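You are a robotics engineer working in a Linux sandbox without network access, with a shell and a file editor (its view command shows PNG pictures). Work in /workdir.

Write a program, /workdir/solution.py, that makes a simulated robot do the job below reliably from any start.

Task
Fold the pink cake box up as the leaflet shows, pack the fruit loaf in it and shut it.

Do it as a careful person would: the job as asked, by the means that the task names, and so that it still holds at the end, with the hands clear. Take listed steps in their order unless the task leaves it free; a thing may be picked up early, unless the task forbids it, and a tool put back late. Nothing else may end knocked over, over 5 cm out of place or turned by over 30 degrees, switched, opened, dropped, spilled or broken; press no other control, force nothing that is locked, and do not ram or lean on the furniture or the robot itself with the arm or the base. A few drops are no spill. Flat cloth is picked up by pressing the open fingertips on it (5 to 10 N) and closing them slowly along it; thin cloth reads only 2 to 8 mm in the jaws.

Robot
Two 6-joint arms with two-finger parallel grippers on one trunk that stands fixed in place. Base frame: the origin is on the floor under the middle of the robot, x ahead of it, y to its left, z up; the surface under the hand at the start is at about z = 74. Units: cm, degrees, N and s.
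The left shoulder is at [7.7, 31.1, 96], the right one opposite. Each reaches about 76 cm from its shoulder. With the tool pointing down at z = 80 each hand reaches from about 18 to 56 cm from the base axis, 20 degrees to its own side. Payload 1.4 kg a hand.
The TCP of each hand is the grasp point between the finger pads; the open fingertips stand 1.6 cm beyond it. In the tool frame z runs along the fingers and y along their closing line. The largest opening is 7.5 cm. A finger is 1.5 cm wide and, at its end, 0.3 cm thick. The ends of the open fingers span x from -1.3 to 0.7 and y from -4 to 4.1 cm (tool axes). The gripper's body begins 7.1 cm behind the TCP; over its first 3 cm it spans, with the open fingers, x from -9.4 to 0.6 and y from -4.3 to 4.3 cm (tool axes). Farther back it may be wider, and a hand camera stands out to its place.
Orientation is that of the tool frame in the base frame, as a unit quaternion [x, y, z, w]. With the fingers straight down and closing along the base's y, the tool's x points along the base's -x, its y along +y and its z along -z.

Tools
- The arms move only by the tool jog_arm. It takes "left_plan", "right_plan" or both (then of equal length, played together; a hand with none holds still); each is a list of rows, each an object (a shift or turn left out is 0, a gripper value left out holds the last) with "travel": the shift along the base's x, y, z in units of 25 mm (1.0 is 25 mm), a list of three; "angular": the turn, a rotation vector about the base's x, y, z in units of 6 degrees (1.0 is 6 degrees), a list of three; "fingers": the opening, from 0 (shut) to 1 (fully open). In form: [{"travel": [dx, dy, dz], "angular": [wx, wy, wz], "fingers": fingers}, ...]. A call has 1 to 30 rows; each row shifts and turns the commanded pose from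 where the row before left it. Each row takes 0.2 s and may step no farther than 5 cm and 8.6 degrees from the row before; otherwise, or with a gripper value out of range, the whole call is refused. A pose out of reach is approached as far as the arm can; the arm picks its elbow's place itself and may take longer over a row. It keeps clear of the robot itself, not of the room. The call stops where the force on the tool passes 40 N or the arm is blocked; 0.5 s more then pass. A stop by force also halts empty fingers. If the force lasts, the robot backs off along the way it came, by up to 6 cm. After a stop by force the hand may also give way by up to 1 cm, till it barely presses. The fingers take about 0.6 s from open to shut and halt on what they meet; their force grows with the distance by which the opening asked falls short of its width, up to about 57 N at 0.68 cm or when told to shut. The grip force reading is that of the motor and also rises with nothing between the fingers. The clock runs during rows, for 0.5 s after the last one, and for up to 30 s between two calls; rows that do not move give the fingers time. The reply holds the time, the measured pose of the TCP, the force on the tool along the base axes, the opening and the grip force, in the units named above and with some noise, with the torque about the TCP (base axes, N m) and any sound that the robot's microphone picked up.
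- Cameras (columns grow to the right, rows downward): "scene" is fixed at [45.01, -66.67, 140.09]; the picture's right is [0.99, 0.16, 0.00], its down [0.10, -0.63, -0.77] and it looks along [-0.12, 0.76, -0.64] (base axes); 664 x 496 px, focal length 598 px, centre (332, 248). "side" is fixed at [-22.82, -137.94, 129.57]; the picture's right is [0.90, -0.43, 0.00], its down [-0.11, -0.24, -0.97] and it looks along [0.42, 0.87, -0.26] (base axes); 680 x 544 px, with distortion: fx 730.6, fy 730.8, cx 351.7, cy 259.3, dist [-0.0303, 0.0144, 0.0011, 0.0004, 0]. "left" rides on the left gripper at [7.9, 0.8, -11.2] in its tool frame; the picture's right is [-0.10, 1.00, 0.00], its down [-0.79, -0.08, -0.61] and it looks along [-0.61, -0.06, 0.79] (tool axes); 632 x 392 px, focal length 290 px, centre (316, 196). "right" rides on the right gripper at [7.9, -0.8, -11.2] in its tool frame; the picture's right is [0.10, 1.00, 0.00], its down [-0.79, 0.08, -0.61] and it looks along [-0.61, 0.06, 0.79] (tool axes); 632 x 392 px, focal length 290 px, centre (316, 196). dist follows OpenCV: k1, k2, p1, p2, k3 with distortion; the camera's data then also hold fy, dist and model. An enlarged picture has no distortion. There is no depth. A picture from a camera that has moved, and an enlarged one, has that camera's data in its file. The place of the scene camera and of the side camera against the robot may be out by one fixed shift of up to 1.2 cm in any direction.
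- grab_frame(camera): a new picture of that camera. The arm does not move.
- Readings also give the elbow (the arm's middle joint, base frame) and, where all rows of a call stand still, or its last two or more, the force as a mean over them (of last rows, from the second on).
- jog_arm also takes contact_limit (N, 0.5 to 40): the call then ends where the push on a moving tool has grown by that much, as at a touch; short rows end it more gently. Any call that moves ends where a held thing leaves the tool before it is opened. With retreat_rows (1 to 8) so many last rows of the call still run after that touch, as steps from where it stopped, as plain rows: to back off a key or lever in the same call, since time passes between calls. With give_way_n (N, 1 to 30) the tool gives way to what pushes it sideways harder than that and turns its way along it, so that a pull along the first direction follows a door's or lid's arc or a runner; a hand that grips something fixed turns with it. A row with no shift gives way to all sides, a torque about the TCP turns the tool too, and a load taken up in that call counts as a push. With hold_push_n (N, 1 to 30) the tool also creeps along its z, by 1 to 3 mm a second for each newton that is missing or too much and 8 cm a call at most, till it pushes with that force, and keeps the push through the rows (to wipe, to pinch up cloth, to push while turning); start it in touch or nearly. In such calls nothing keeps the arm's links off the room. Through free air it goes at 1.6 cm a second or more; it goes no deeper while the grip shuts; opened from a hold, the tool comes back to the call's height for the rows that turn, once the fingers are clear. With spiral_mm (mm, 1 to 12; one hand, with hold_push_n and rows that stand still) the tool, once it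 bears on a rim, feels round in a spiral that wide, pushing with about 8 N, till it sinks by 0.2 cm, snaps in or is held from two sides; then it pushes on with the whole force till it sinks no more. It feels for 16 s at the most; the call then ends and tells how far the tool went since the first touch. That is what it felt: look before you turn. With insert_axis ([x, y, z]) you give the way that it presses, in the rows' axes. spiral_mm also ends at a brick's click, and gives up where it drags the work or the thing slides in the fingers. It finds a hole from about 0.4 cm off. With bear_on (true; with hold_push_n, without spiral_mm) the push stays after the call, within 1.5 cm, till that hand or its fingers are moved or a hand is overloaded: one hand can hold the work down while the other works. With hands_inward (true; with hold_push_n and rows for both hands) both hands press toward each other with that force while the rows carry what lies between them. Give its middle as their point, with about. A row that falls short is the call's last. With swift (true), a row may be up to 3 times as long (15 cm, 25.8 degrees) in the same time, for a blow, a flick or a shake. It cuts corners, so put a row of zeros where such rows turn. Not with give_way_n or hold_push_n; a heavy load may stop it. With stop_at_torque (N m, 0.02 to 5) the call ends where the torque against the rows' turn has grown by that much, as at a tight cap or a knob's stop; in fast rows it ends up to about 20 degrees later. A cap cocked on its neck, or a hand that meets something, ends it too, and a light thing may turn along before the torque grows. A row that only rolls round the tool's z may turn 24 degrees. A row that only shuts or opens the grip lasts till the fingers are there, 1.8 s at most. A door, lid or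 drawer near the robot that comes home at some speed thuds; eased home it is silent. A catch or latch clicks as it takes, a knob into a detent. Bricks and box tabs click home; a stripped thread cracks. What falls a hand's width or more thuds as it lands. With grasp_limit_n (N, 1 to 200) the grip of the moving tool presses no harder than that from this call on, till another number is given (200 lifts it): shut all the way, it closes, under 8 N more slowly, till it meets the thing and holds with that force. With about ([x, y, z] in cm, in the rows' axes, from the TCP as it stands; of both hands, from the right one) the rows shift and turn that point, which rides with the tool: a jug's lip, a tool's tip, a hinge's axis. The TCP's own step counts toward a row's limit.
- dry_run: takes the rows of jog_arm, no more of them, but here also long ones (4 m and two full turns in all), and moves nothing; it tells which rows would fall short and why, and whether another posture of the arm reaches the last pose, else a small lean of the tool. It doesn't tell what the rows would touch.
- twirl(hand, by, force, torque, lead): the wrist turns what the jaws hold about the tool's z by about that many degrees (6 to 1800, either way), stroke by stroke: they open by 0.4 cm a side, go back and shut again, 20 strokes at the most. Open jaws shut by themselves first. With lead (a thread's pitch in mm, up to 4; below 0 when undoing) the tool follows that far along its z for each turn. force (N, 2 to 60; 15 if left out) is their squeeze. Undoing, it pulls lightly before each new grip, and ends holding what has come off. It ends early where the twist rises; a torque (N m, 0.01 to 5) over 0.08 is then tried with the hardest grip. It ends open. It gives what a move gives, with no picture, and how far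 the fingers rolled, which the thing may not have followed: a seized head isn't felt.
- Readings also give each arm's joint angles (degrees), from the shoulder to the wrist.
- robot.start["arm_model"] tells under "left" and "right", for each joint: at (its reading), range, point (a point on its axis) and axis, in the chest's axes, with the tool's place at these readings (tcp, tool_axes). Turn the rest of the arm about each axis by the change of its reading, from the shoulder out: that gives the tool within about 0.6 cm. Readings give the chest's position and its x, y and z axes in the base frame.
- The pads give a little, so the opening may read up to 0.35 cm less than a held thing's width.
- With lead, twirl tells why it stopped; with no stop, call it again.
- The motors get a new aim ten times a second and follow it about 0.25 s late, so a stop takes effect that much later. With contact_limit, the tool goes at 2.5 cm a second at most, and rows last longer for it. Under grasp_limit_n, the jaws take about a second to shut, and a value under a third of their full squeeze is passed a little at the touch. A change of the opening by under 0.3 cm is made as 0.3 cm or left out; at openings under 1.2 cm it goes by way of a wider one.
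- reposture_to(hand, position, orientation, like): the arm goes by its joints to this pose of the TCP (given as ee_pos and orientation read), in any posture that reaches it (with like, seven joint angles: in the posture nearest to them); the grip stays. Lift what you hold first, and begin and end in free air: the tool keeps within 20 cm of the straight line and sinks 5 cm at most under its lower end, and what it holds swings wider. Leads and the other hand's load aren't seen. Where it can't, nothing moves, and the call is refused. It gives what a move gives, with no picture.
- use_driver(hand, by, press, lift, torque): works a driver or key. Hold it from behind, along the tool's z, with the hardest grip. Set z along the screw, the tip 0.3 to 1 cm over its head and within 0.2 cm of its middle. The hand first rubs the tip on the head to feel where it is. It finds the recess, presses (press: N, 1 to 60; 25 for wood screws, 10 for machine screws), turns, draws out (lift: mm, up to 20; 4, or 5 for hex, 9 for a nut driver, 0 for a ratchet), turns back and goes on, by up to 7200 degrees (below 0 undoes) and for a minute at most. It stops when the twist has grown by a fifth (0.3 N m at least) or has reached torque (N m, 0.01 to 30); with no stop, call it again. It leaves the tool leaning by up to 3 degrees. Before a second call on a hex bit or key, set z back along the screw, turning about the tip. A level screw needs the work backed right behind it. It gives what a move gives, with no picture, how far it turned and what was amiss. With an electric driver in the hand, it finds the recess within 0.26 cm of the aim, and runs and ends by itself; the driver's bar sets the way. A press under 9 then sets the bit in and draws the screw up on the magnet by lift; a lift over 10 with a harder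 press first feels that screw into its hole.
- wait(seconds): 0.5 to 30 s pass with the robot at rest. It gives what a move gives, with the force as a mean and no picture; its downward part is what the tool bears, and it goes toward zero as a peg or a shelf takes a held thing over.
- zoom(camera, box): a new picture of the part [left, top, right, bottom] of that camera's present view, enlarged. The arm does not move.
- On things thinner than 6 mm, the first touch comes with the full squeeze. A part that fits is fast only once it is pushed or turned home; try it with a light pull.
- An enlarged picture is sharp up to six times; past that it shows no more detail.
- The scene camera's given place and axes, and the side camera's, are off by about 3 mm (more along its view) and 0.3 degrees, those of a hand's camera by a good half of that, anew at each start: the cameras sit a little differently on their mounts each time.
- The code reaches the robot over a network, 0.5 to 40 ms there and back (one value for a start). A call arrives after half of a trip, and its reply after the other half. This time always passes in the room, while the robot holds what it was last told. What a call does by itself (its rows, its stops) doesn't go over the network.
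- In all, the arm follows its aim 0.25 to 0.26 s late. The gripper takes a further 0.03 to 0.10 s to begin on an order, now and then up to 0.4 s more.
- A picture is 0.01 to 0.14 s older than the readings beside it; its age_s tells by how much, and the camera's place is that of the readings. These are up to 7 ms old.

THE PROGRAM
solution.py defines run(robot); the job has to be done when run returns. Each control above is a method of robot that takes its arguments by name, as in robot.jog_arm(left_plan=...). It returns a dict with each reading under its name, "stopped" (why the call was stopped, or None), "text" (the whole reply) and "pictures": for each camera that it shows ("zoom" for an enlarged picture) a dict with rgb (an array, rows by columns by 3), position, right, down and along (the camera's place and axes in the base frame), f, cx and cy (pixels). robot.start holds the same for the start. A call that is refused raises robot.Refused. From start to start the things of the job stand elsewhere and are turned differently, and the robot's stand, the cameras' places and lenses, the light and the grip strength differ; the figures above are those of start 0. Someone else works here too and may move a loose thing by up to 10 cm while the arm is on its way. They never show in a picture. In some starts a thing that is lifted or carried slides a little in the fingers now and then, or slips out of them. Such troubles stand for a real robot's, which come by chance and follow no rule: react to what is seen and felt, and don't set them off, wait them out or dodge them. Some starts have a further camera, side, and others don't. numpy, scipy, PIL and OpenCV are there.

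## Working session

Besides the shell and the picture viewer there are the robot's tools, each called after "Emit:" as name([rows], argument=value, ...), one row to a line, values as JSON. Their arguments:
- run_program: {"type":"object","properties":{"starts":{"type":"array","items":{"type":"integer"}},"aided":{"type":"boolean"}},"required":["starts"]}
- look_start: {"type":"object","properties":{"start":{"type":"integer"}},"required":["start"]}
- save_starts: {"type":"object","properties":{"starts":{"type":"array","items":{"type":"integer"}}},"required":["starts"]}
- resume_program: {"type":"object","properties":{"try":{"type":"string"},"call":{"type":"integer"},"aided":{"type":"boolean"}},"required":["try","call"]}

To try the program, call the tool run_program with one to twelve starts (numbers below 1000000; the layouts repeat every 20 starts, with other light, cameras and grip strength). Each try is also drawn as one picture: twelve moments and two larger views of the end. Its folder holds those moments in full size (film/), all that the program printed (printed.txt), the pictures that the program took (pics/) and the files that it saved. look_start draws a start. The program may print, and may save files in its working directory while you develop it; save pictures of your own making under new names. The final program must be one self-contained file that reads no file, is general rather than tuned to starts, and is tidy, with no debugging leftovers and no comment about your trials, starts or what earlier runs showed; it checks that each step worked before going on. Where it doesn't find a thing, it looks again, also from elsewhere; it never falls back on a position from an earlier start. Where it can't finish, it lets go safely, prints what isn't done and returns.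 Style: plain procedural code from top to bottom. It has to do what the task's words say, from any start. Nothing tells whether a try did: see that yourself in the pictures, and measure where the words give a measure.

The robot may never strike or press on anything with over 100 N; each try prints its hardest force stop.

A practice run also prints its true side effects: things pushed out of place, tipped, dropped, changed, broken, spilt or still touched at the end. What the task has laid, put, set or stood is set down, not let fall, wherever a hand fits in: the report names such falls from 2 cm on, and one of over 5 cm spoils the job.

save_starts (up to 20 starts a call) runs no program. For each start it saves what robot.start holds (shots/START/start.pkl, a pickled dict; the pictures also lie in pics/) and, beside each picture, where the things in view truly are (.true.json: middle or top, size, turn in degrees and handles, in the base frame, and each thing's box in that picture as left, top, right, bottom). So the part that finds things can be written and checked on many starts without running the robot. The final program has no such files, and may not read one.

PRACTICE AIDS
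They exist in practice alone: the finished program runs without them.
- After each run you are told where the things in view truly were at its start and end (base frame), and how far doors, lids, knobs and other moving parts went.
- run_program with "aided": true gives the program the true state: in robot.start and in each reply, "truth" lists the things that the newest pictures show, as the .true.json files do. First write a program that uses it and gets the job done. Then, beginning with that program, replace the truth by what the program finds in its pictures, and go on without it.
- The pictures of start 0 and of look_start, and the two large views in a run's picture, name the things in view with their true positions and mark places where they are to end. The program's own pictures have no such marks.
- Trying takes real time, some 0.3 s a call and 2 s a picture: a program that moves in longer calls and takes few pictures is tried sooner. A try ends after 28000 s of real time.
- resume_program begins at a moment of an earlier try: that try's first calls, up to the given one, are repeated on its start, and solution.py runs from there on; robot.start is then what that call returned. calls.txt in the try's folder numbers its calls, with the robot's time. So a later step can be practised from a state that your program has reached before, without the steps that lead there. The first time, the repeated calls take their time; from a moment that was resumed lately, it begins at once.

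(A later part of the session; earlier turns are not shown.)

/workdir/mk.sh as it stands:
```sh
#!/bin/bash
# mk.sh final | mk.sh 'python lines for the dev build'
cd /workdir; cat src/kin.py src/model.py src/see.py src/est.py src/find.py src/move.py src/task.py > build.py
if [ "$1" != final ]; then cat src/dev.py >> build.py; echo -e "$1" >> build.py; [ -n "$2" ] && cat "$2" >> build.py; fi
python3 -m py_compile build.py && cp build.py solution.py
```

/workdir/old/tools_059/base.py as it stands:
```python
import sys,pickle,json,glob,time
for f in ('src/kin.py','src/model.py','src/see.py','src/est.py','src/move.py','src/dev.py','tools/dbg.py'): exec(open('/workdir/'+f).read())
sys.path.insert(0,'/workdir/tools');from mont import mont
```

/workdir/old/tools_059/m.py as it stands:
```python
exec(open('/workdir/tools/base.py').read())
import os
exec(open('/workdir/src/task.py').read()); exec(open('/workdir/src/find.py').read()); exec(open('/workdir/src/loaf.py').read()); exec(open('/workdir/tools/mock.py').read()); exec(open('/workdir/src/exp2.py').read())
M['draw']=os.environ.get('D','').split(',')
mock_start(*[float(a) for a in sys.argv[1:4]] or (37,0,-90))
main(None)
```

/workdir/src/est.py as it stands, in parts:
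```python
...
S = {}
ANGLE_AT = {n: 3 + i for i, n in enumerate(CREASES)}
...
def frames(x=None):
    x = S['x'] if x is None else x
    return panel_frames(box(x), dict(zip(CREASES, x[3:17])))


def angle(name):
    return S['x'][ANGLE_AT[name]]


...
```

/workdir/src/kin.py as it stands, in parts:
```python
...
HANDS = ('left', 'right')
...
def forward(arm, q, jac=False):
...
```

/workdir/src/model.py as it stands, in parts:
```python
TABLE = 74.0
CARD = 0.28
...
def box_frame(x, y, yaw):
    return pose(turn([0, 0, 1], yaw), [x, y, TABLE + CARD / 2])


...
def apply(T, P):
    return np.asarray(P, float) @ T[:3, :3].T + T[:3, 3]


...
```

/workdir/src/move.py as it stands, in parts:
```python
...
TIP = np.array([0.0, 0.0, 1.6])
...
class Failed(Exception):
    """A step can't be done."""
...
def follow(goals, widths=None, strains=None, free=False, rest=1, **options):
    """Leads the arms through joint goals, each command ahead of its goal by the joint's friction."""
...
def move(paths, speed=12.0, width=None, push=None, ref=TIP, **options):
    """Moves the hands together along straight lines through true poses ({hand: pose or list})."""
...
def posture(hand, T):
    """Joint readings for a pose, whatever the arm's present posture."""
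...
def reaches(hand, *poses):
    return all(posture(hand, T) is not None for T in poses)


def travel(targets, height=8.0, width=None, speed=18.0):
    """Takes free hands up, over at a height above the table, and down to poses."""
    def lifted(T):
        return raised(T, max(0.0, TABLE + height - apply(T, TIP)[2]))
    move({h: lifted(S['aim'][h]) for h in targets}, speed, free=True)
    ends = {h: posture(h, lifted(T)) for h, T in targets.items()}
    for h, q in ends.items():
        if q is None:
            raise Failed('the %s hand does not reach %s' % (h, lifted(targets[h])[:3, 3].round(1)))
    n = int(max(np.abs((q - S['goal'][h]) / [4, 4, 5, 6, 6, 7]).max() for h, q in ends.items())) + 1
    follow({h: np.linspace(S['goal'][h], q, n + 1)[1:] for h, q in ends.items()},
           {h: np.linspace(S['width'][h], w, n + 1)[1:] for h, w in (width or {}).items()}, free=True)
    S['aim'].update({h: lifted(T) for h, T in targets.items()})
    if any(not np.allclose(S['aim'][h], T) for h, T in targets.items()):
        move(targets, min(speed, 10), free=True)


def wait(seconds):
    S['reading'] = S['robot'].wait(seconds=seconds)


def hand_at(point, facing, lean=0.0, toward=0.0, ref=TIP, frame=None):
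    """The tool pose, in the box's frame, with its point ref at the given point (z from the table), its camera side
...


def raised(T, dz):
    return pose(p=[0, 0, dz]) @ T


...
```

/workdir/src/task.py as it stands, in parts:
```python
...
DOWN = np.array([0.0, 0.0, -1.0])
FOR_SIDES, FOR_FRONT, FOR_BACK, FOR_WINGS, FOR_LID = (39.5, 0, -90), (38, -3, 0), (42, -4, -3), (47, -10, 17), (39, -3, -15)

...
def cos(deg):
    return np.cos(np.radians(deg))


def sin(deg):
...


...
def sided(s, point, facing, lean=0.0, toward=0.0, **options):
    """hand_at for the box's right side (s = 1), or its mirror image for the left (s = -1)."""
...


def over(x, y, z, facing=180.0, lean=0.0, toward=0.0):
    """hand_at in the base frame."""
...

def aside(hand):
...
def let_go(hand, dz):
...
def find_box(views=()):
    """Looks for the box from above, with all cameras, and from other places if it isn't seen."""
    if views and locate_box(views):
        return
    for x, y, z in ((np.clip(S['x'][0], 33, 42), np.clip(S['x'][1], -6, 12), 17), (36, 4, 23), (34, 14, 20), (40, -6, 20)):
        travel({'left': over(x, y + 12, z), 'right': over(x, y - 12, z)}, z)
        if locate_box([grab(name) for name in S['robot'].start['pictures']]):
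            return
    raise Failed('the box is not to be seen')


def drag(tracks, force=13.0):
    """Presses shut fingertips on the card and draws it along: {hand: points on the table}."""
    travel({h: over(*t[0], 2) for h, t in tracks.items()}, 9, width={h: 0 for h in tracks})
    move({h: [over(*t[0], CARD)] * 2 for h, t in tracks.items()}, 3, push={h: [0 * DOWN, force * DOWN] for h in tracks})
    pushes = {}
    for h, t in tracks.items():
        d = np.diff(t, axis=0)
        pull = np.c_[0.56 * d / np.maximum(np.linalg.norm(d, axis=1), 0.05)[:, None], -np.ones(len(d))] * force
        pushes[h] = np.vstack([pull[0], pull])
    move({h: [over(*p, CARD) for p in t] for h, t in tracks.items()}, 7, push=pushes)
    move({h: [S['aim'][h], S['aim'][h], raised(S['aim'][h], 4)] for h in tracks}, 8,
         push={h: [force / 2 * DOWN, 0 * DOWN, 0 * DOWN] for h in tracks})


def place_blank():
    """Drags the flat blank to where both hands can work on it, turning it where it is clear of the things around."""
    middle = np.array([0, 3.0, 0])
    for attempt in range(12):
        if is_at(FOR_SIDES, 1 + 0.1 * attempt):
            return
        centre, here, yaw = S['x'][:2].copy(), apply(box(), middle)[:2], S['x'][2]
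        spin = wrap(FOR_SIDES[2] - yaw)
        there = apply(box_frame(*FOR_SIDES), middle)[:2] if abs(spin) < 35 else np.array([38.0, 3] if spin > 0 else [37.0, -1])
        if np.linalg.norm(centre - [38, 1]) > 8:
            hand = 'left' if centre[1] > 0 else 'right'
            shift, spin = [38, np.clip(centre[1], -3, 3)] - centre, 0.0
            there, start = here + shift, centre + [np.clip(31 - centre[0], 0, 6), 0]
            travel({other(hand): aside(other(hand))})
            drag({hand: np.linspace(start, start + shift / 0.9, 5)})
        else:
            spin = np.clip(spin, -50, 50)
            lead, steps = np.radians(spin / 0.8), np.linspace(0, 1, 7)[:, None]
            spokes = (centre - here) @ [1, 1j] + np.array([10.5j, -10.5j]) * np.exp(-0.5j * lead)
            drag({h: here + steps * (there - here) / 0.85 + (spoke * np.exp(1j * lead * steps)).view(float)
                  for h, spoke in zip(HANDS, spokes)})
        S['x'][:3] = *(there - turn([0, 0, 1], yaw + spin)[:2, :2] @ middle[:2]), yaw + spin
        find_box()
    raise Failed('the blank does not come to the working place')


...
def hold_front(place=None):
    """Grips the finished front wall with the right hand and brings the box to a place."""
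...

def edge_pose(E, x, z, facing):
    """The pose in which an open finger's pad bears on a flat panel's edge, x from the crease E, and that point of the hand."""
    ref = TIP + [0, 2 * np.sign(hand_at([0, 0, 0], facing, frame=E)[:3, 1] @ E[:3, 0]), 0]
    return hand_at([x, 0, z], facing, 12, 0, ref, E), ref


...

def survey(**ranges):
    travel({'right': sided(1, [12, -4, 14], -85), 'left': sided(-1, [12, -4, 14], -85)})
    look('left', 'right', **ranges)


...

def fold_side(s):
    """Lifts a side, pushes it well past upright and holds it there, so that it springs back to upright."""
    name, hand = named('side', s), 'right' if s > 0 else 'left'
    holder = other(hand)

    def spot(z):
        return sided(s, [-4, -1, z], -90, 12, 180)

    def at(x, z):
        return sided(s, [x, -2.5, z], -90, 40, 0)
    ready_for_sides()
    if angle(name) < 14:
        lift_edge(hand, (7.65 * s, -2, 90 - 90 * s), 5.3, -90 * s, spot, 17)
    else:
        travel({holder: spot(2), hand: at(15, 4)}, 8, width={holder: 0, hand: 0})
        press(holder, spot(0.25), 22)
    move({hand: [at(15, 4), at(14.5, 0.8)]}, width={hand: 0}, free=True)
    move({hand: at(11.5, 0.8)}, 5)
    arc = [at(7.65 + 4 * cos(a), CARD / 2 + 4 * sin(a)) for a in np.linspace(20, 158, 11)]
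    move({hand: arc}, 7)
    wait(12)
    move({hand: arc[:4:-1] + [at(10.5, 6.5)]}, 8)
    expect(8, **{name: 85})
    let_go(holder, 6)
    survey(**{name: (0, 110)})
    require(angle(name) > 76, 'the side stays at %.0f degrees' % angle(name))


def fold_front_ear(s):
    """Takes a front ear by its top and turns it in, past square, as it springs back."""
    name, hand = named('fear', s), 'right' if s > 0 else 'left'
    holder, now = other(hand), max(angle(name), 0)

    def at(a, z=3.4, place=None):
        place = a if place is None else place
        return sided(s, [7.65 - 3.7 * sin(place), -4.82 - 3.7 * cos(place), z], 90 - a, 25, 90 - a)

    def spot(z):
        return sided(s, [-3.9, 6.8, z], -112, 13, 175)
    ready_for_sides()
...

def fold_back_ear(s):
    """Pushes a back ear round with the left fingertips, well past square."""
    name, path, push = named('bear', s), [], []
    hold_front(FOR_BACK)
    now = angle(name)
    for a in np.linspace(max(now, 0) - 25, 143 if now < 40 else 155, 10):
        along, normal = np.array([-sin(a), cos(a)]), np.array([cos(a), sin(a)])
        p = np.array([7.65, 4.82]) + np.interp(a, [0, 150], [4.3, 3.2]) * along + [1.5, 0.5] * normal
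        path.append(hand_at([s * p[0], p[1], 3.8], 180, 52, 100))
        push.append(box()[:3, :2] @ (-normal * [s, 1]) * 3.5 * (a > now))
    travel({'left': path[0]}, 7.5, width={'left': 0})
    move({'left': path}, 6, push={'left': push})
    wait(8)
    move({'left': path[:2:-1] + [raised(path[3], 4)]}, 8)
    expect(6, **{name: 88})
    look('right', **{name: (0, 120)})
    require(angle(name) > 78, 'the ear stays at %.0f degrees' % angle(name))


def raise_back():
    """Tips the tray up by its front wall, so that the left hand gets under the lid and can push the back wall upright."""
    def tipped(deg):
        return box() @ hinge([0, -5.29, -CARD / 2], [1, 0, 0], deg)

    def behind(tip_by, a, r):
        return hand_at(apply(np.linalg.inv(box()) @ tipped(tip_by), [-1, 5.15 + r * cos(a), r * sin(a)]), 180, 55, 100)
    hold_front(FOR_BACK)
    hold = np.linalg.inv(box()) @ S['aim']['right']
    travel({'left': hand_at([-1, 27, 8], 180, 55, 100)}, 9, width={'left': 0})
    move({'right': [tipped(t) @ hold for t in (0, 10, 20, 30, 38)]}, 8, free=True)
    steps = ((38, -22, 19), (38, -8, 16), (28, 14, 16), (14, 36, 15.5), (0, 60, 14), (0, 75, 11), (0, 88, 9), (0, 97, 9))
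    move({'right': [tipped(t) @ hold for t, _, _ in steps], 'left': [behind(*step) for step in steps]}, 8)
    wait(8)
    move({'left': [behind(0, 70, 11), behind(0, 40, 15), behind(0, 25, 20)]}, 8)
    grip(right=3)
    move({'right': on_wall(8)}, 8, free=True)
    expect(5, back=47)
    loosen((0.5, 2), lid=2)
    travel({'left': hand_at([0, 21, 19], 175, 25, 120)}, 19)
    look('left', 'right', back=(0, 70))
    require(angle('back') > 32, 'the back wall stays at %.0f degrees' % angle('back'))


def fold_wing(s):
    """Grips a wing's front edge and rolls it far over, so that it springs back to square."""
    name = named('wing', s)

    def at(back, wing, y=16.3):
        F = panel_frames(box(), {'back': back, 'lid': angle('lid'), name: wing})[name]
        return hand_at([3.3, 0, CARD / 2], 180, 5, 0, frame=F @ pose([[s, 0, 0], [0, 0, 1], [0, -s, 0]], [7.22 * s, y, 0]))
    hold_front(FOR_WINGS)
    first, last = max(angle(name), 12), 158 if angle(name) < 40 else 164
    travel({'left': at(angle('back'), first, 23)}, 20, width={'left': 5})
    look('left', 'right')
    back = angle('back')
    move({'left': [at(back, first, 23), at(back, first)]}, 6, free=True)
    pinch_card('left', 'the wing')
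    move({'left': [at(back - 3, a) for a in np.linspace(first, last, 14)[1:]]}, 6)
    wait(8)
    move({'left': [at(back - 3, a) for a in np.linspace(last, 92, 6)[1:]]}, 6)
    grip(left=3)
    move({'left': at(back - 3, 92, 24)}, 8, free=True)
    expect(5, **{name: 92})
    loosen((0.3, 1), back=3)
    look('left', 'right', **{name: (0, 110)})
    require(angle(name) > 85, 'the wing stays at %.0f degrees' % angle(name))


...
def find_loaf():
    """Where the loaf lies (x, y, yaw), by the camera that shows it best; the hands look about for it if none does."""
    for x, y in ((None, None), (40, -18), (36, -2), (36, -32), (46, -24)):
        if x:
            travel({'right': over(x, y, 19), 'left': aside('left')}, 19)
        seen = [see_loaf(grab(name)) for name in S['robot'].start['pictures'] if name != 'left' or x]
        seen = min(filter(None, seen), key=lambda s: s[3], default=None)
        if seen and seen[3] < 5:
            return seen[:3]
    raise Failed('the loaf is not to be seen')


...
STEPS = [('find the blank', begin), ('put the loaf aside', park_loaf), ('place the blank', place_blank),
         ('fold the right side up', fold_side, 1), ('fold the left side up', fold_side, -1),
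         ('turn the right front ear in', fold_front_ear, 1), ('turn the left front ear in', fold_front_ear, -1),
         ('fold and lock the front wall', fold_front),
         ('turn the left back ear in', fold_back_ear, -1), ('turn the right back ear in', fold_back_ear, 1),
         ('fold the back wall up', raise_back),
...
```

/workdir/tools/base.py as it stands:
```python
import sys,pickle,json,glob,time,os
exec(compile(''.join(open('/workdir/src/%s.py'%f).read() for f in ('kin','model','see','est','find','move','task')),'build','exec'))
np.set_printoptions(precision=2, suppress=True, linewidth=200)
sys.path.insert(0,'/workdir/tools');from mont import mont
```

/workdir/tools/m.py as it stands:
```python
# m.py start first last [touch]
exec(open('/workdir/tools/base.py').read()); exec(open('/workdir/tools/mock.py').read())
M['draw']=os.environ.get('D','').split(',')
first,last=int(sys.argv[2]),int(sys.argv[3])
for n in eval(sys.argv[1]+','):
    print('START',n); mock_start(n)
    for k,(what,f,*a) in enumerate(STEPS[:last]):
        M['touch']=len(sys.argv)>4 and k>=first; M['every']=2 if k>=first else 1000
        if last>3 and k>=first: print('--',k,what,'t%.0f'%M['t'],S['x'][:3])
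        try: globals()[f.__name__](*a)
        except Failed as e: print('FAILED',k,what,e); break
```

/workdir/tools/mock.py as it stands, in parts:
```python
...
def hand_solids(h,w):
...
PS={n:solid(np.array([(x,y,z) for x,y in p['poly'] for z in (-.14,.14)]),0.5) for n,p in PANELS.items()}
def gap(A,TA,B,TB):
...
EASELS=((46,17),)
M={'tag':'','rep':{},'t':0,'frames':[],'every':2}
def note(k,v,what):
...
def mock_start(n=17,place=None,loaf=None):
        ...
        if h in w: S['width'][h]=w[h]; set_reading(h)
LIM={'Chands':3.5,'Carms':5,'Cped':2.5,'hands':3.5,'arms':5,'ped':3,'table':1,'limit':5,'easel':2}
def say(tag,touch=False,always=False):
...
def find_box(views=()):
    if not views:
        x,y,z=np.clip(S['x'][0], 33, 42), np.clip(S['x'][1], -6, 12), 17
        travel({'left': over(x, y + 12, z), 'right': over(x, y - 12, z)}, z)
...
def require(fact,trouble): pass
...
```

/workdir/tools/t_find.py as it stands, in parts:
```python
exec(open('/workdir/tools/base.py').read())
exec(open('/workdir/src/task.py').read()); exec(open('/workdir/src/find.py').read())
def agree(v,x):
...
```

```bash
cd /workdir; cat > tools/tune.py <<'EOF'
exec(open('/workdir/tools/base.py').read()); exec(open('/workdir/tools/mock.py').read())
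import copy,ast
SRC=open('/workdir/src/task.py').read()
FUN={n.name:ast.get_source_segment(SRC,n) for n in ast.parse(SRC).body if isinstance(n,ast.FunctionDef)}
_say=say
def say(*a,**k): pass
_check=check
def check(q,w,c=''):
    _check(q,w,c)
    if not c:
        for h,ns in M.get('avoid',{}).items():
            T=forward(S['arm'][h],q[h]); F=frames()
            for n in ns: note('card',min(gap(a,T,PS[n],F[n]) for a in hand_solids(h,w[h]).values()),h[0]+n)
LIM['card']=0.5
def prepare(first,n=17):
    mock_start(n); M['every']=1000
    for what,f,*a in STEPS[:first]: globals()[f.__name__](*a)
    M['every']=2
    return copy.deepcopy({k:v for k,v in S.items() if k not in('robot','reading')}),dict(S['reading']),M['loaf']
def edit(*subs):
    src=dict(FUN)
    for f,a,b in subs:
        assert a in src[f],(f,a); src[f]=src[f].replace(a,b)
    for f in {s[0] for s in subs}: exec(src[f],globals())
def trial(saved,first,last,verbose=False,shift=(0,0,0)):
    S.update(copy.deepcopy(saved[0])); S['reading']=dict(saved[1]); M['loaf']=saved[2]; M['rep']={}; S['x'][:3]+=shift
    try:
        for what,f,*a in STEPS[first:last]: globals()[f.__name__](*a)
    except Failed as e: return -10,str(e)
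    r=sorted(((v[0]-LIM[k])*{'limit':0.3,'card':2}.get(k,1),k+' '+v[1]) for k,v in M['rep'][''].items())
    if verbose: print([(round(float(a),1),b) for a,b in r[:5]])
    return r[0][0]+0.2*min(r[1][0],1.5),r[0][1]
def search(f,x0,sd,n=100,seed=0):
    rng=np.random.default_rng(seed); x=np.array(x0,float); b=f(x); sd=np.array(sd,float)
    for i in range(n):
        y=x+sd*rng.normal(size=len(x))*(1-0.75*i/n); v=f(y)
        if v[0]>b[0]: x,b=y,v
    return x,b
EOF
cat > /tmp/t1.py <<'EOF'
exec(open('/workdir/tools/tune.py').read())
sv=prepare(4); M['avoid']={'right':['sideR','fearR','bearR']}
F=float(sys.argv[1])
def f(x,v=False):
    global p; p=x
    if abs(x[1]+2)>1.3: return -20,''
    return trial(sv,4,5,v)
edit(('fold_side','[-4, -1, z], -90, 12, 180','[p[0], p[1], z], p[2], p[3], p[4]'),('fold_side','spot, 17','spot, F'),('edge_pose','facing, 12, 0','facing, p[5], 0'))
f([-4,-1,-90,12,180,12],True)
x,b=search(f,[-4,-1,-90,12,180,12],[.4,.4,8,3,10,0],120); print(x,b); f(x,True)
EOF
(python3 /tmp/t1.py 17 > /tmp/o1 & python3 /tmp/t1.py 15 > /tmp/o2; wait; cat /tmp/o1 /tmp/o2)
```

```text
[(-2.6, 'Carms rwrist/hand'), (-2.2, 'Chands f-1/rail'), (-0.3, 'easel l'), (0.3, 'card rsideR'), (1.9, 'table lu+1')]
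[ -3.05  -1.45 -90.26  23.6  183.85  12.  ] (np.float64(-0.5945409285932978), 'Chands f-1/rail')
[(-0.5, 'Chands f-1/rail'), (-0.5, 'card rsideR'), (-0.3, 'easel l'), (0.4, 'Carms rwrist/hand'), (1.9, 'table lu+1')]
[(-1.7, 'Carms rwrist/hand'), (-1.4, 'Chands f-1/rail'), (-0.3, 'easel l'), (0.3, 'card rsideR'), (1.9, 'table lu+1')]
[ -2.86  -0.97 -92.98  24.25 172.63  12.  ] (np.float64(-0.4725220475579216), 'Chands f-1/rail')
[(-0.4, 'Chands f-1/rail'), (-0.3, 'card rsideR'), (-0.3, 'easel l'), (0.6, 'Carms rwrist/hand'), (1.9, 'table lu+1')]
```

```bash
cd /workdir; sed -i "s/'easel':2}/'easel':1}/" tools/mock.py; cat > /tmp/t1.py <<'EOF'
exec(open('/workdir/tools/tune.py').read())
sv=prepare(4); M['avoid']={'right':['sideR','fearR','bearR']}
F=float(sys.argv[1]); L=float(sys.argv[2])
def f(x,v=False):
    global p; p=x
    if abs(x[1]+2)>1.3: return -20,''
    return trial(sv,4,5,v)
edit(('fold_side','[-4, -1, z], -90, 12, 180','[p[0], p[1], z], p[2], p[3], p[4]'),('fold_side','spot, 17','spot, F'),('edge_pose','facing, 12, 0','facing, L, 0'))
x,b=search(f,[-3,-1.4,-90,22,180],[.3,.4,6,2,10],100); print(x,b); f(x,True)
for q in ([-3,-1.5,-90,20,180],[-3,-1,-90,20,180],[-3,-1,-80,20,180],[-3,-1,-100,20,180]): f(q,True)
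EOF
(python3 /tmp/t1.py 16 16 > /tmp/o1 & python3 /tmp/t1.py 15 15 > /tmp/o2; wait; cat /tmp/o1 /tmp/o2)
```

```text
[ -2.75  -2.23 -86.59  21.22 201.12] (np.float64(0.6290338096818057), 'card rsideR')
[(0.5, 'card rsideR'), (0.7, 'easel l'), (0.8, 'Chands f-1/rail'), (1.0, 'Carms rwrist/hand'), (1.9, 'table lu+1')]
[(-0.4, 'Chands f-1/rail'), (0.2, 'card rsideR'), (0.3, 'Carms rwrist/hand'), (0.7, 'easel l'), (1.9, 'table lu+1')]
[(-0.4, 'Chands f-1/rail'), (0.2, 'card rsideR'), (0.2, 'Carms rwrist/hand'), (0.7, 'easel l'), (1.9, 'table lu+1')]
[(-2.3, 'card rbearR'), (0.6, 'Chands f-1/rail'), (0.7, 'easel l'), (1.0, 'Carms rwrist/hand'), (1.7, 'hands u-1/rail')]
[(-1.1, 'Chands f-1/rail'), (-0.5, 'Carms rwrist/hand'), (0.2, 'card rsideR'), (0.7, 'easel l'), (1.2, 'hands u-1/rail')]
[ -2.68  -3.04 -87.88  20.75 199.77] (np.float64(0.7597151249280227), 'Chands f-1/rail')
[(0.6, 'Chands f-1/rail'), (0.7, 'card rsideR'), (0.7, 'easel l'), (1.1, 'Carms rwrist/hand'), (1.9, 'table lu+1')]
[(-0.3, 'Chands f-1/rail'), (0.2, 'card rsideR'), (0.6, 'Carms rwrist/hand'), (0.7, 'easel l'), (1.9, 'table lu+1')]
[(-0.3, 'Chands f-1/rail'), (0.2, 'card rsideR'), (0.5, 'Carms rwrist/hand'), (0.7, 'easel l'), (1.9, 'table lu+1')]
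[(-2.3, 'card rbearR'), (0.7, 'easel l'), (0.7, 'Chands f-1/rail'), (1.3, 'Carms rwrist/hand'), (1.7, 'hands u-1/rail')]
[(-0.9, 'Chands f-1/rail'), (-0.3, 'Carms rwrist/hand'), (0.2, 'card rsideR'), (0.7, 'easel l'), (1.2, 'hands u-1/rail')]
```

```bash
cd /workdir; python3 - <<'EOF'
s=open('src/task.py').read()
s=s.replace("[-4, -1, z], -90, 12, 180","[-2.8, -2, z], -87, 21, 200").replace("spot, 17","spot, 16").replace("facing, 12, 0, ref, E","facing, 15, 0, ref, E")
open('src/task.py','w').write(s)
s=open('tools/mock.py').read()
s+='''
def easel_gap(B):
    P=np.vstack([apply(F,PS[n][1]) for n,F in frames(np.r_[B,S['x'][3:]]).items()]); z=P[:,2]-74
    return min(np.maximum(x0+1+0.7*z-P[:,0],y0+1-P[:,1]).min() for x0,y0 in EASELS)
_slide=slide_held
def slide_held(hand,*stops):
    st=np.vstack([S['x'][:3],stops])
    note('easel',min(easel_gap(p) for a,b in zip(st,st[1:]) for p in np.linspace(a,b,7)[1:]),'box'); _slide(hand,*stops)
'''
open('tools/mock.py','w').write(s)
EOF
cat > /tmp/t1.py <<'EOF'
exec(open('/workdir/tools/tune.py').read())
sv=prepare(6); M['avoid']={'right':['sideR','fearR','bearR']}
def f(x,v=False):
    global p; p=x
    return trial(sv,6,7,v)
edit(('fold_front_ear','[-3.9, 6.8, z], -112, 13, 175','[p[0], p[1], z], p[2], p[3], p[4]'),('fold_front_ear','    survey(**',"    travel({holder: sided(s, [-12, 2, 14], -95)})\n    survey(**"))
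f([-3.9,6.8,-112,13,175],True)
x,b=search(f,[-3.9,6.8,-112,13,175],[.3,.4,6,2,10],100); print(x,b); f(x,True)
EOF
cat > /tmp/t2.py <<'EOF'
exec(open('/workdir/tools/tune.py').read())
sv=prepare(8)
for FOR_BACK in ((42,-4,-3),(40,-4,-3),(39,-4,0),(38,-3,0),(39,-5,3),(40,-6,5),(41,-7,8),(40,-5,8),(39,-4,8)):
    print(FOR_BACK)
    sv2=prepare(8); sv2[0]['x'][:3]+=[0,-1.1,0]
    trial(sv2,8,11,True)
EOF
(python3 /tmp/t1.py > /tmp/o1 & python3 /tmp/t2.py > /tmp/o2; wait; cat /tmp/o1 /tmp/o2)
```

```text
[(-0.3, 'hands u-1/rail'), (0.2, 'card rbearR'), (0.9, 'limit lj6'), (1.7, 'Chands u-1/rail'), (1.8, 'Carms rfore/hand')]
[ -3.54   9.16 -99.88  14.02 173.5 ] (np.float64(0.7937813102915156), 'card rbearR')
[(0.6, 'card rbearR'), (0.8, 'hands u+1/rail'), (0.9, 'limit lj6'), (2.0, 'Chands u+1/rail'), (2.8, 'table ru-1')]
(42, -4, -3)
[(-3.1, 'easel l'), (0.3, 'Chands f-1/rail'), (0.7, 'hands f-1/rail'), (0.8, 'ped l'), (2.8, 'arms rwrist/hand')]
(40, -4, -3)
[(-2.1, 'easel l'), (-1.2, 'ped l'), (0.3, 'Chands f-1/rail'), (0.7, 'hands f-1/rail'), (2.7, 'arms rwrist/hand')]
(39, -4, 0)
[(-3.3, 'ped l'), (-1.6, 'easel l'), (0.2, 'Chands f-1/rail'), (0.7, 'hands f-1/rail'), (1.3, 'Cped l')]
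(38, -3, 0)
[(-4.3, 'ped l'), (-1.6, 'easel l'), (0.3, 'Cped l'), (0.3, 'Chands f-1/rail'), (0.7, 'hands f-1/rail')]
(39, -5, 3)
[(-4.3, 'ped l'), (-1.0, 'easel l'), (0.2, 'Chands f-1/rail'), (0.2, 'Cped l'), (0.7, 'hands f-1/rail')]
(40, -6, 5)
[(-3.9, 'ped l'), (-0.6, 'easel l'), (0.2, 'Chands f-1/rail'), (0.6, 'Cped l'), (0.7, 'hands f-1/rail')]
(41, -7, 8)
[(-3.8, 'ped l'), (-0.4, 'easel l'), (0.1, 'Chands f-1/rail'), (0.7, 'Cped l'), (0.7, 'hands f-1/rail')]
(40, -5, 8)
[(-4.8, 'ped l'), (-1.7, 'easel l'), (-0.3, 'Cped l'), (0.1, 'Chands f-1/rail'), (0.7, 'hands f-1/rail')]
(39, -4, 8)
[(-5.8, 'ped l'), (-2.6, 'easel l'), (-1.3, 'Cped l'), (0.1, 'Chands f-1/rail'), (0.7, 'hands f-1/rail')]
```

```bash
cd /workdir; sed -i "s/'easel':1}/'easel':0.5}/; s/'ped':3,/'ped':2.5,/" tools/mock.py; python3 - <<'EOF'
s=open('src/task.py').read()
s=s.replace("[-3.9, 6.8, z], -112, 13, 175","[-3.5, 8.5, z], -103, 14, 175")
s=s.replace("""    let_go(holder, 6)
    survey(**{name: (0, 110)})
    require(angle(name) > 74""","""    let_go(holder, 6)
    travel({holder: sided(s, [-12, 2, 14], -95)})
    survey(**{name: (0, 110)})
    require(angle(name) > 74""")
open('src/task.py','w').write(s)
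EOF
cat > /tmp/t2.py <<'EOF'
exec(open('/workdir/tools/tune.py').read())
sv=prepare(8); sv[0]['x'][:3]+=[0,-3,0]
edit(('fold_back_ear','180, 52, 100','180, 52, p[3] if s < 0 else p[4]'.replace('p[','Q[')),('raise_back','180, 55, 100','180, 55, Q[5]'),('raise_back','[-1, ','[Q[6], '))
def f(x,v=False):
    global Q,FOR_BACK; Q=x; FOR_BACK=tuple(x[:3])
    if abs(x[6])>3: return -20,''
    r=trial(sv,8,11,v); return r
x,b=search(f,[42,-7,0,100,108,108,-1.5],[.6,1,3,3,3,3,.5],90,int(sys.argv[1])); print(x,b); f(x,True)
EOF
(python3 /tmp/t2.py 0 > /tmp/o1 & python3 /tmp/t2.py 1 > /tmp/o2; wait; cat /tmp/o1 /tmp/o2)
```

```text
[ 40.99  -7.95  -1.    93.36 106.69 112.99  -2.1 ] (np.float64(0.3209884196295928), 'Chands f-1/rail')
[(0.2, 'Chands f-1/rail'), (0.6, 'hands f-1/rail'), (0.6, 'easel box'), (0.9, 'ped l'), (2.8, 'Carms rwrist/hand')]
[ 40.56  -8.39  -2.73  94.29 107.46 110.15  -2.97] (np.float64(0.3285303179967253), 'Chands f-1/rail')
[(0.2, 'Chands f-1/rail'), (0.6, 'hands f-1/rail'), (0.7, 'easel l'), (0.9, 'ped l'), (2.7, 'Carms rwrist/hand')]
```

```bash
cd /workdir; python3 - <<'EOF'
s=open('src/task.py').read()
s=s.replace("(42, -4, -3), (47","(41, -8, -2), (47").replace("180, 52, 100))","180, 52, 100.5 + 5.5 * s))").replace("[-1, 5.15 + r * cos(a), r * sin(a)]), 180, 55, 100)","[-2, 5.15 + r * cos(a), r * sin(a)]), 180, 55, 111)").replace("hand_at([-1, 27, 8], 180, 55, 100)","hand_at([-2, 27, 8], 180, 55, 111)")
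open('src/task.py','w').write(s)
EOF
cat > /tmp/t2.py <<'EOF'
exec(open('/workdir/tools/tune.py').read())
sv=prepare(11)
def f(x,v=False):
    global Q,FOR_WINGS; Q=x; FOR_WINGS=tuple(x[:3])
    r=[]
    for back in (40,50):
        sv[0]['x'][ANGLE_AT['back']]=back; r.append(trial(sv,11,13,v))
    return min(r)
f([47,-10,17],True)
x,b=search(f,[46,-12,17],[.8,1,3],50); print(x,b); f(x,True)
EOF
cat > /tmp/t1.py <<'EOF'
exec(open('/workdir/tools/tune.py').read())
sv=prepare(13)
def f(x,v=False):
    global Q,FOR_LID; Q=x; FOR_LID=tuple(x[:3])
    return trial(sv,13,16,v)
f([39,-3,-15],True)
x,b=search(f,[39,-4,-15],[.8,1,3],60); print(x,b); f(x,True)
EOF
(python3 /tmp/t2.py 0 > /tmp/o1 & python3 /tmp/t1.py 1 > /tmp/o2; wait; cat /tmp/o1 /tmp/o2)
```

```text
[(-3.5, 'easel l'), (0.2, 'ped l'), (3.7, 'limit lj4'), (5.5, 'arms rwrist/hand'), (6.4, 'table lu-1')]
[(-1.5, 'easel l'), (1.5, 'ped l'), (1.9, 'arms rwrist/hand'), (3.2, 'hands u+1/rail'), (3.3, 'limit lj6')]
[ 48.92 -17.07  23.02] (np.float64(0.278310043044236), 'ped l')
[(0.2, 'ped l'), (0.4, 'easel l'), (3.7, 'limit lj4'), (6.4, 'table lu-1'), (6.5, 'arms rneck/hand')]
[(2.0, 'ped l'), (2.9, 'arms rwrist/hand'), (3.2, 'hands u+1/rail'), (3.3, 'easel l'), (3.7, 'limit lj4')]
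[(0.9, 'easel l'), (1.9, 'arms rwrist/hand'), (2.1, 'hands f-1/f+1'), (2.7, 'Chands f-1/f+1'), (2.7, 'Carms rwrist/hand')]
[40.8   0.26 -5.59] (np.float64(2.430111876802294), 'hands f-1/f+1')
[(2.1, 'hands f-1/f+1'), (2.3, 'arms rwrist/hand'), (2.6, 'easel l'), (2.8, 'Chands f-1/f+1'), (3.0, 'limit rj4')]
```

```bash
cd /workdir; cat > /tmp/t2.py <<'EOF'
exec(open('/workdir/tools/tune.py').read())
k=int(sys.argv[1]); sv=prepare(k)
def f(x,v=False):
    global Q,FOR_WINGS; Q=x; FOR_WINGS=tuple(x[:3])
    r=[]
    sv[0]['x'][:3]=x+[0,1.2,0]
    sv[0]['aim']['right']=hand_at([-2.6,-4.75,3.4],180,frame=box_frame(*sv[0]['x'][:3])); sv[0]['goal']['right']=posture('right',sv[0]['aim']['right']); sv[0]['width']['right']=3
    S.update(sv[0]); 
    T=aside('left'); sv[0]['aim']['left']=T; sv[0]['goal']['left']=posture('left',T)
    for back in (38,52):
        sv[0]['x'][ANGLE_AT['back']]=back; r.append(trial(sv,k,k+1,v))
    return min(r)
x0=np.array([47,-10,17.] if k==11 else [41,-6,10.])
f(x0,True)
x,b=search(f,x0,[.8,1,3],60); print(x,b); f(x,True)
for q in ([40,-4,0],[40,-6,0],[40,-4,10],[39,-3,-15],[40,-3,-8]) if k==12 else ([46,-9,15],[45,-8,10],[44,-8,5]): print(q); f(np.array(q,float),True)
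EOF
(python3 /tmp/t2.py 11 > /tmp/o1 & python3 /tmp/t2.py 12 > /tmp/o2; wait; cat /tmp/o1 /tmp/o2)
```

```text
[(0.0, 'ped l'), (3.2, 'limit lj3'), (5.1, 'easel l'), (5.9, 'table lu-1'), (7.2, 'hands u-1/f+1')]
[(1.9, 'ped l'), (2.8, 'hands u+1/rail'), (3.3, 'arms rneck/hand'), (3.7, 'limit lj4'), (6.4, 'table ru-1')]
[ 50.24 -10.71  18.09] (np.float64(3.126326664017191), 'hands u+1/rail')
[(2.9, 'ped l'), (2.9, 'limit rj4'), (4.7, 'easel l'), (5.9, 'table lu-1'), (7.2, 'hands u-1/f+1')]
[(2.8, 'hands u+1/rail'), (2.9, 'limit rj4'), (3.3, 'arms rneck/hand'), (4.2, 'ped l'), (6.4, 'table ru-1')]
[46, -9, 15]
[(-0.3, 'ped l'), (2.6, 'limit lj3'), (4.9, 'easel l'), (5.9, 'table lu-1'), (7.2, 'hands u-1/f+1')]
[(1.5, 'ped l'), (2.8, 'hands u+1/rail'), (3.3, 'arms rneck/hand'), (3.6, 'limit lj6'), (6.4, 'table ru-1')]
[45, -8, 10]
[(-0.5, 'limit lj6'), (0.7, 'ped l'), (4.1, 'easel l'), (5.9, 'table lu-1'), (7.2, 'hands u-1/f+1')]
[(0.7, 'limit lj6'), (1.9, 'ped l'), (2.8, 'hands u+1/rail'), (3.3, 'arms rneck/hand'), (6.3, 'easel l')]
[44, -8, 5]
[(-3.5, 'easel l'), (0.2, 'limit lj6'), (2.1, 'Carms rwrist/hand'), (3.0, 'Chands u-1/rail'), (5.2, 'arms rwrist/hand')]
[(-1.0, 'easel l'), (0.2, 'limit lj6'), (0.3, 'arms rwrist/hand'), (2.1, 'Carms rwrist/hand'), (2.8, 'hands u+1/rail')]
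[37.22 -8.91 29.87] (np.float64(1.9238022222539455), 'arms rwrist/hand')
[(1.7, 'ped l'), (2.6, 'Carms rwrist/hand'), (3.4, 'limit lj3'), (3.6, 'Chands u+1/rail'), (4.2, 'easel l')]
[(1.6, 'arms rwrist/hand'), (2.6, 'Carms rwrist/hand'), (2.8, 'hands u+1/rail'), (3.6, 'Chands u+1/rail'), (3.7, 'limit lj4')]
[40, -4, 0]
[40, -6, 0]
[40, -4, 10]
[(-1.7, 'easel l'), (-0.5, 'limit lj6'), (-0.2, 'Carms rwrist/hand'), (0.1, 'arms rwrist/hand'), (1.6, 'Chands u-1/rail')]
[39, -3, -15]
[40, -3, -8]
```

```bash
cd /workdir; python3 - <<'EOF'
s=open('src/task.py').read()
s=s.replace("FOR_SIDES, FOR_FRONT, FOR_BACK, FOR_WINGS, FOR_LID = (39.5, 0, -90), (38, -3, 0), (41, -8, -2), (47, -10, 17), (39, -3, -15)",
"FOR_SIDES, FOR_FRONT, FOR_BACK, FOR_LID = (39.5, 0, -90), (38, -3, 0), (41, -8, -2), (39, -3, -15)\nFOR_WING = {-1: (48.5, -10, 18), 1: (38.5, -9, 25)}")
s=s.replace("hold_front(FOR_WINGS)","hold_front(FOR_WING[s])")
open('src/task.py','w').write(s)
EOF
python3 tools/m.py 17 0 16;  python3 tools/m.py '*range(20)' 0 3 | grep -v easel | tr '\n' ' ' | sed 's/START/\nSTART/g' | cut -c1-600
```

```text
START 17
-- 0 find the blank t0 [  37.4    1.9 -100. ]
-- 1 put the loaf aside t0 [  37.4    1.9 -100. ]
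-- 2 place the blank t12 [  37.4    1.9 -100. ]
-- 3 fold the right side up t28 [ 39.5   0.  -90. ]
 lift_edge:1016        t43 Chands 3.3 rail/f+1;  
-- 4 fold the left side up t70 [ 39.5   0.  -90. ]
-- 5 turn the right front ear in t113 [ 39.5   0.  -90. ]
-- 6 turn the left front ear in t152 [ 39.5   0.  -90. ]
-- 7 fold and lock the front wall t191 [ 39.5   0.  -90. ]
 slide_held:939        t201 easel -0.0 box;  
-- 8 turn the left back ear in t272 [38. -3.  0.]
-- 9 turn the right back ear in t301 [41. -8. -2.]
-- 10 fold the back wall up t320 [41. -8. -2.]
-- 11 fold the left wing in t347 [41. -8. -2.]
-- 12 fold the right wing in t383 [ 48.5 -10.   18. ]
-- 13 fold the flap in t415 [38.5 -9.  25. ]
-- 14 pack the loaf t449 [ 39.  -3. -15.]
-- 15 shut the lid t471 [ 39.  -3. -15.]Traceback (most recent call last):
  File "/workdir/tools/m.py", line 5, in <module>
    for n in eval(sys.argv[1]+','):
             ~~~~^^^^^^^^^^^^^^^^^
  File "<string>", line 1
    *range(20),
    ^
SyntaxError: invalid syntax
```

```bash
cd /workdir; sed -i "s/eval(sys.argv\[1\]+',')/eval('['+sys.argv[1]+']')/" tools/m.py
sed -i "s/    print('START',n); mock_start(n)/    print('START',n); mock_start(n)\n    if last<=3: EASELS=({12:(46,17),8:(48,19),3:(45.5,29),2:(45,40)}.get(n,(55,30)),)/" tools/m.py
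python3 tools/m.py '*range(20)' 0 3 | tr '\n' ' ' | sed 's/START/\nSTART/g; s/  */ /g' | cut -c1-500
```

```text
START 0 drag:904 t42 Cped 0.2 l; drag:905 t44 Cped 1.0 l; 
START 1 FAILED 2 place the blank the left hand does not reach [45.3 1.5 92.6] 
START 2 drag:897 t22 limit 4.2 lj4; drag:904 t44 Cped -0.6 r; drag:905 t46 Cped 0.4 r; 
START 3 find_box:120 t36 limit 4.2 lj4; 
START 4 drag:904 t45 Cped 0.6 l; drag:905 t47 Cped 1.5 l; find_box:120 t50 limit 3.4 rj4; drag:904 t60 Cped 1.6 l; drag:905 t62 Cped 2.3 l; 
START 5 
START 6 
START 7 
START 8 drag:904 t41 Cped 0.4 l; drag:905 t44 Cped 1.3 l; find_box:120 t47 limit 4.8 rj4; drag:904 t56 Cped 2.2 l; 
START 9 drag:904 t41 Cped 0.8 l; drag:905 t43 Cped 1.7 l; FAILED 2 place the blank the right hand does not reach [41.1 -3.7 92.6] 
START 10 
START 11 drag:897 t21 limit 3.7 lj4; 
START 12 
START 13 drag:904 t46 Cped 0.0 r; drag:905 t48 Cped 1.1 r; find_box:120 t52 limit 4.5 lj4; drag:904 t62 ped 2.2 r; Cped 0.0 r; drag:905 t64 ped 2.2 r; Cped 0.7 r; 
START 14 drag:904 t43 ped 2.3 r; Cped -0.7 r; drag:905 t45 ped 2.3 r; Cped -0.1 r; drag:904 t58 Cped 1.1 r; drag:905 t60 Cped 1.8 r; 
START 15 find_box:120 t33 limit 3.7 lj4; drag:904 t43 Cped 0.2 l; drag:905 t45 Cped 1.1 l; 
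START 16 FAILED 2 place the blank the left hand does not reach [41.3 1.4 92.6] 
START 17 
START 18 drag:904 t46 ped 2.3 r; Cped -0.7 r; drag:905 t48 ped 2.3 r; Cped -0.0 r; drag:904 t61 Cped 0.9 r; drag:905 t64 Cped 1.5 r; 
START 19 
```

```bash
cd /workdir; python3 - <<'EOF'
s=open('src/task.py').read()
s=s.replace("""    for x, y, z in ((np.clip(S['x'][0], 33, 42), np.clip(S['x'][1], -6, 12), 17), (36, 4, 23), (34, 14, 20), (40, -6, 20)):
        travel({'left': over(x, y + 12, z), 'right': over(x, y - 12, z)}, z)
""","""    for x, y, z in ((32, np.clip(S['x'][1], -5, 8), 16), (27, 2, 20), (30, 12, 16), (37, -3, 16)):
        travel({'left': over(x, y + 14, z), 'right': over(x, y - 14, z)}, z)
""")
s=s.replace("spokes = (centre - here) @ [1, 1j] + np","spokes = (centre - here) @ [1, 1j] + 2.5 + np")
open('src/task.py','w').write(s)
s=open('tools/mock.py').read()
s=s.replace("x,y,z=np.clip(S['x'][0], 33, 42), np.clip(S['x'][1], -6, 12), 17","x,y,z=32, np.clip(S['x'][1], -5, 8), 16").replace("y + 12","y + 14").replace("y - 12","y - 14")
open('tools/mock.py','w').write(s)
EOF
python3 tools/m.py '*range(20)' 0 3 | tr '\n' ' ' | sed 's/START/\nSTART/g; s/  */ /g' | cut -c1-500
cat > /tmp/t.py <<'EOF'
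exec(open('/workdir/tools/base.py').read()); exec(open('/workdir/tools/mock.py').read())
mock_start(0)
for x,y,z in ((32,-5,16),(32,8,16),(27, 2, 20), (30, 12, 16), (37, -3, 16)): print([posture(h,over(x,y+s*14,z)) for h,s in zip(HANDS,(1,-1))])
for x,y in ((40, -18), (36, -2), (36, -32), (46, -24)): print(posture('right',over(x,y,19)))
print(S['arm']['left']['range'])
EOF
python3 /tmp/t.py
```

```text
START 0 drag:904 t43 Cped 0.9 l; drag:905 t46 Cped 1.9 l; FAILED 2 place the blank the right hand does not reach [41.5 -2.8 91.6] 
START 1 FAILED 2 place the blank the left hand does not reach [45.3 1.5 91.6] 
START 2 drag:897 t22 limit 4.2 lj4; drag:904 t45 Cped 0.9 r; drag:905 t47 Cped 2.0 r; 
START 3 
START 4 drag:904 t46 Cped 1.4 l; drag:905 t49 Cped 2.4 l; FAILED 2 place the blank the right hand does not reach [42. -1.7 91.6] 
START 5 
START 6 
START 7 
START 8 drag:904 t43 Cped 1.2 l; drag:905 t45 Cped 2.1 l; FAILED 2 place the blank the right hand does not reach [41.8 -2.1 91.6] 
START 9 drag:904 t43 Cped 1.6 l; FAILED 2 place the blank the right hand does not reach [42.3 -1.5 91.6] 
START 10 find_box:120 t48 limit 3.5 rj4; 
START 11 drag:897 t21 limit 3.7 lj4; find_box:120 t49 limit 4.2 rj4; 
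START 12 drag:897 t36 easel -0.2 l; drag:898 t38 easel -0.2 l; drag:904 t41 easel -0.3 l; FAILED 2 place the blank the right hand does not reach [45.5 -8.9 91.6] 
START 13 drag:904 t48 Cped 1.0 r; drag:905 t50 Cped 2.1 r; FAILED 2 place the blank the left hand does not reach [42. 2.1 91.6] 
START 14 drag:904 t45 Cped -0.2 r; drag:905 t47 Cped 0.9 r; drag:904 t61 Cped 2.2 r; 
START 15 drag:904 t45 Cped 1.0 l; drag:905 t47 Cped 2.0 l; FAILED 2 place the blank the right hand does not reach [41.6 -2.5 91.6] 
START 16 FAILED 2 place the blank the left hand does not reach [41.3 1.4 91.6] 
START 17 
START 18 drag:904 t48 Cped -0.1 r; drag:905 t50 Cped 1.0 r; find_box:120 t55 limit 4.9 lj4; drag:904 t65 Cped 1.8 r; 
START 19 
[array([34.62, 22.6 , 91.97, 65.42, 90.  , 34.65]), array([ 19.94,  12.83, 104.93,  62.24,  90.  ,  19.92])]
[array([ 14.72,  10.88, 107.31,  61.81,  90.  ,  14.74]), array([38.33, 26.63, 86.17, 67.21, 90.  , 38.3 ])]
[array([ 28.85,   4.12, 105.76,  70.11,  90.  ,  28.87]), array([ 35.37,   8.8 , 100.54,  70.66,  90.  ,  35.34])]
[array([  7.98,   5.06, 114.  ,  60.94,  90.  ,   8.01]), array([44.63, 29.25, 82.24, 68.51, 90.  , 44.61])]
[array([28.2 , 29.85, 81.34, 68.81, 90.  , 28.23]), array([20.21, 24.35, 89.48, 66.17, 90.  , 20.19])]
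[17.4  29.55 74.95 75.5  90.   17.37]
[39.18 40.91 56.72 82.37 90.   39.16]
[-3.27 16.24 93.68 70.08 90.   -3.3 ]
[ 7.74 42.35 54.28 83.37 90.    7.72]
[[-148.  173.]
 [ -88.  118.]
 [   2.  175.]
 [ -88.   88.]
 [   2.  178.]
 [-118.  118.]]
```

```bash
cd /workdir; python3 - <<'EOF'
s=open('src/move.py').read()
a=s.index("def travel(");b=s.index("def wait(")
s=s[:a]+'''def travel(targets, height=8.0, width=None, speed=18.0):
    """Takes free hands up, over at a height above the table (or as high as they reach), and down to poses."""
    def lifted(hand, T):
        lift = max(0.0, TABLE + height - apply(T, TIP)[2])
        return next((raised(T, dz) for dz in np.linspace(lift, 0, 8) if reaches(hand, raised(T, dz))), T)
    for h, T in targets.items():
        if not reaches(h, T):
            raise Failed('the %s hand does not reach %s' % (h, T[:3, 3].round(1)))
    move({h: lifted(h, S['aim'][h]) for h in targets}, speed, free=True)
    above = {h: lifted(h, T) for h, T in targets.items()}
    ends = {h: posture(h, T) for h, T in above.items()}
    n = int(max(np.abs((q - S['goal'][h]) / [4, 4, 5, 6, 6, 7]).max() for h, q in ends.items())) + 1
    follow({h: np.linspace(S['goal'][h], q, n + 1)[1:] for h, q in ends.items()},
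           {h: np.linspace(S['width'][h], w, n + 1)[1:] for h, w in (width or {}).items()}, free=True)
    S['aim'].update(above)
    if any(not np.allclose(above[h], T) for h, T in targets.items()):
        move(targets, min(speed, 10), free=True)


'''+s[b:]
open('src/move.py','w').write(s)
s=open('src/task.py').read()
a=s.index("def drag(");b=s.index("def place_blank(")
s=s[:a]+'''def drag(tracks, force=13.0):
    """Presses shut fingertips on the card and draws it along: {hand: points on the table}."""
    paths = {h: [over(*p, CARD, 155 if h == 'left' else 180) for p in t] for h, t in tracks.items()}
    travel({h: raised(p[0], 1.7) for h, p in paths.items()}, 9, width={h: 0 for h in tracks})
    move({h: [p[0], p[0]] for h, p in paths.items()}, 3, push={h: [0 * DOWN, force * DOWN] for h in tracks})
    pushes = {}
    for h, t in tracks.items():
        d = np.diff(t, axis=0)
        pull = np.c_[0.56 * d / np.maximum(np.linalg.norm(d, axis=1), 0.05)[:, None], -np.ones(len(d))] * force
        pushes[h] = np.vstack([pull[0], pull])
    move(paths, 7, push=pushes)
    move({h: [p[-1], p[-1], raised(p[-1], 4)] for h, p in paths.items()}, 8,
         push={h: [force / 2 * DOWN, 0 * DOWN, 0 * DOWN] for h in tracks})


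'''+s[b:]
s=s.replace("np.array([38.0, 3] if spin > 0","np.array([38.0, 2] if spin > 0").replace("np.clip(centre[1], -3, 3)","np.clip(centre[1], -3, 2)")
s=s.replace("((None, None), (40, -18), (36, -2), (36, -32), (46, -24))","((None, None), (33, -18), (28, -2), (30, -32), (42, -24))").replace("over(x, y, 19), 'left': aside('left')}, 19)","over(x, y, 17), 'left': aside('left')}, 17)")
open('src/task.py','w').write(s)
EOF
python3 tools/m.py '*range(20)' 0 3 | tr '\n' ' ' | sed 's/START/\nSTART/g; s/  */ /g' | cut -c1-500
```

```text
START 0 drag:907 t43 Cped 1.8 l; find_box:120 t50 limit 4.4 rj4; find_box:120 t67 limit 3.9 rj4; 
START 1 FAILED 2 place the blank the left hand does not reach [45.3 0.3 75.9] 
START 2 drag:900 t22 limit 4.2 lj4; drag:907 t45 Cped 1.0 r; drag:908 t48 Cped 2.0 r; 
START 3 
START 4 drag:907 t47 Cped 2.3 l; find_box:120 t54 limit 4.9 rj4; 
START 5 
START 6 find_box:120 t34 limit 4.4 lj4; 
START 7 
START 8 find_box:120 t32 limit 4.3 lj4; drag:907 t43 Cped 2.1 l; 
START 9 drag:907 t43 Cped 2.5 l; find_box:120 t50 limit 3.4 rj4; 
START 10 find_box:120 t49 limit 3.3 rj4; 
START 11 drag:900 t21 limit 3.7 lj4; find_box:120 t33 limit 3.7 lj4; find_box:120 t49 limit 3.9 rj4; 
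START 12 find_box:120 t31 limit 4.3 lj4; 
START 13 find_box:120 t37 limit 3.2 lj4; drag:907 t49 Cped 1.1 r; drag:908 t51 Cped 2.1 r; drag:907 t66 Cped 0.7 r; drag:908 t68 Cped 1.4 r; 
START 14 find_box:120 t33 limit 3.7 lj4; drag:907 t45 Cped -0.1 r; drag:908 t47 Cped 0.9 r; find_box:120 t51 limit 3.3 lj4; drag:907 t62 Cped 2.2 r; 
START 15 drag:907 t46 Cped 1.9 l; find_box:120 t52 limit 3.6 rj4; 
START 16 drag:907 t46 Cped -0.5 r; drag:908 t48 Cped 0.5 r; find_box:120 t69 limit 3.0 lj4; 
START 17 
START 18 find_box:120 t37 limit 3.7 lj4; drag:907 t48 Cped -0.0 r; drag:908 t50 Cped 1.0 r; drag:907 t65 Cped 1.8 r; 
START 19 
```

```bash
cd /workdir; python3 - <<'EOF'
s=open('src/task.py').read()
s=s.replace("""            shift, spin = [38, np.clip(centre[1], -3, 2)] - centre, 0.0
            there, start = here + shift, centre + [np.clip(31 - centre[0], 0, 6), 0]
""","""            start, spin = centre + [np.clip(31 - centre[0], 0, 6), 0], 0.0
            shift = np.array([min(38 - centre[0], 41 - start[0]), np.clip(centre[1], -3, 2) - centre[1]])
            there = here + shift
""")
open('src/task.py','w').write(s)
EOF
python3 tools/m.py '1,16' 0 3 | tr '\n' ' ' | sed 's/START/\nSTART/g; s/  */ /g' | cut -c1-500; ./mk.sh "DEV.update(stop=3,retry=False)"
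```

```text
START 1 find_box:120 t35 limit 3.4 lj4; drag:907 t46 Cped -0.0 r; drag:908 t48 Cped 1.0 r; 
START 16 drag:907 t46 Cped -0.5 r; drag:908 t48 Cped 0.5 r; find_box:120 t69 limit 3.0 lj4; 
```

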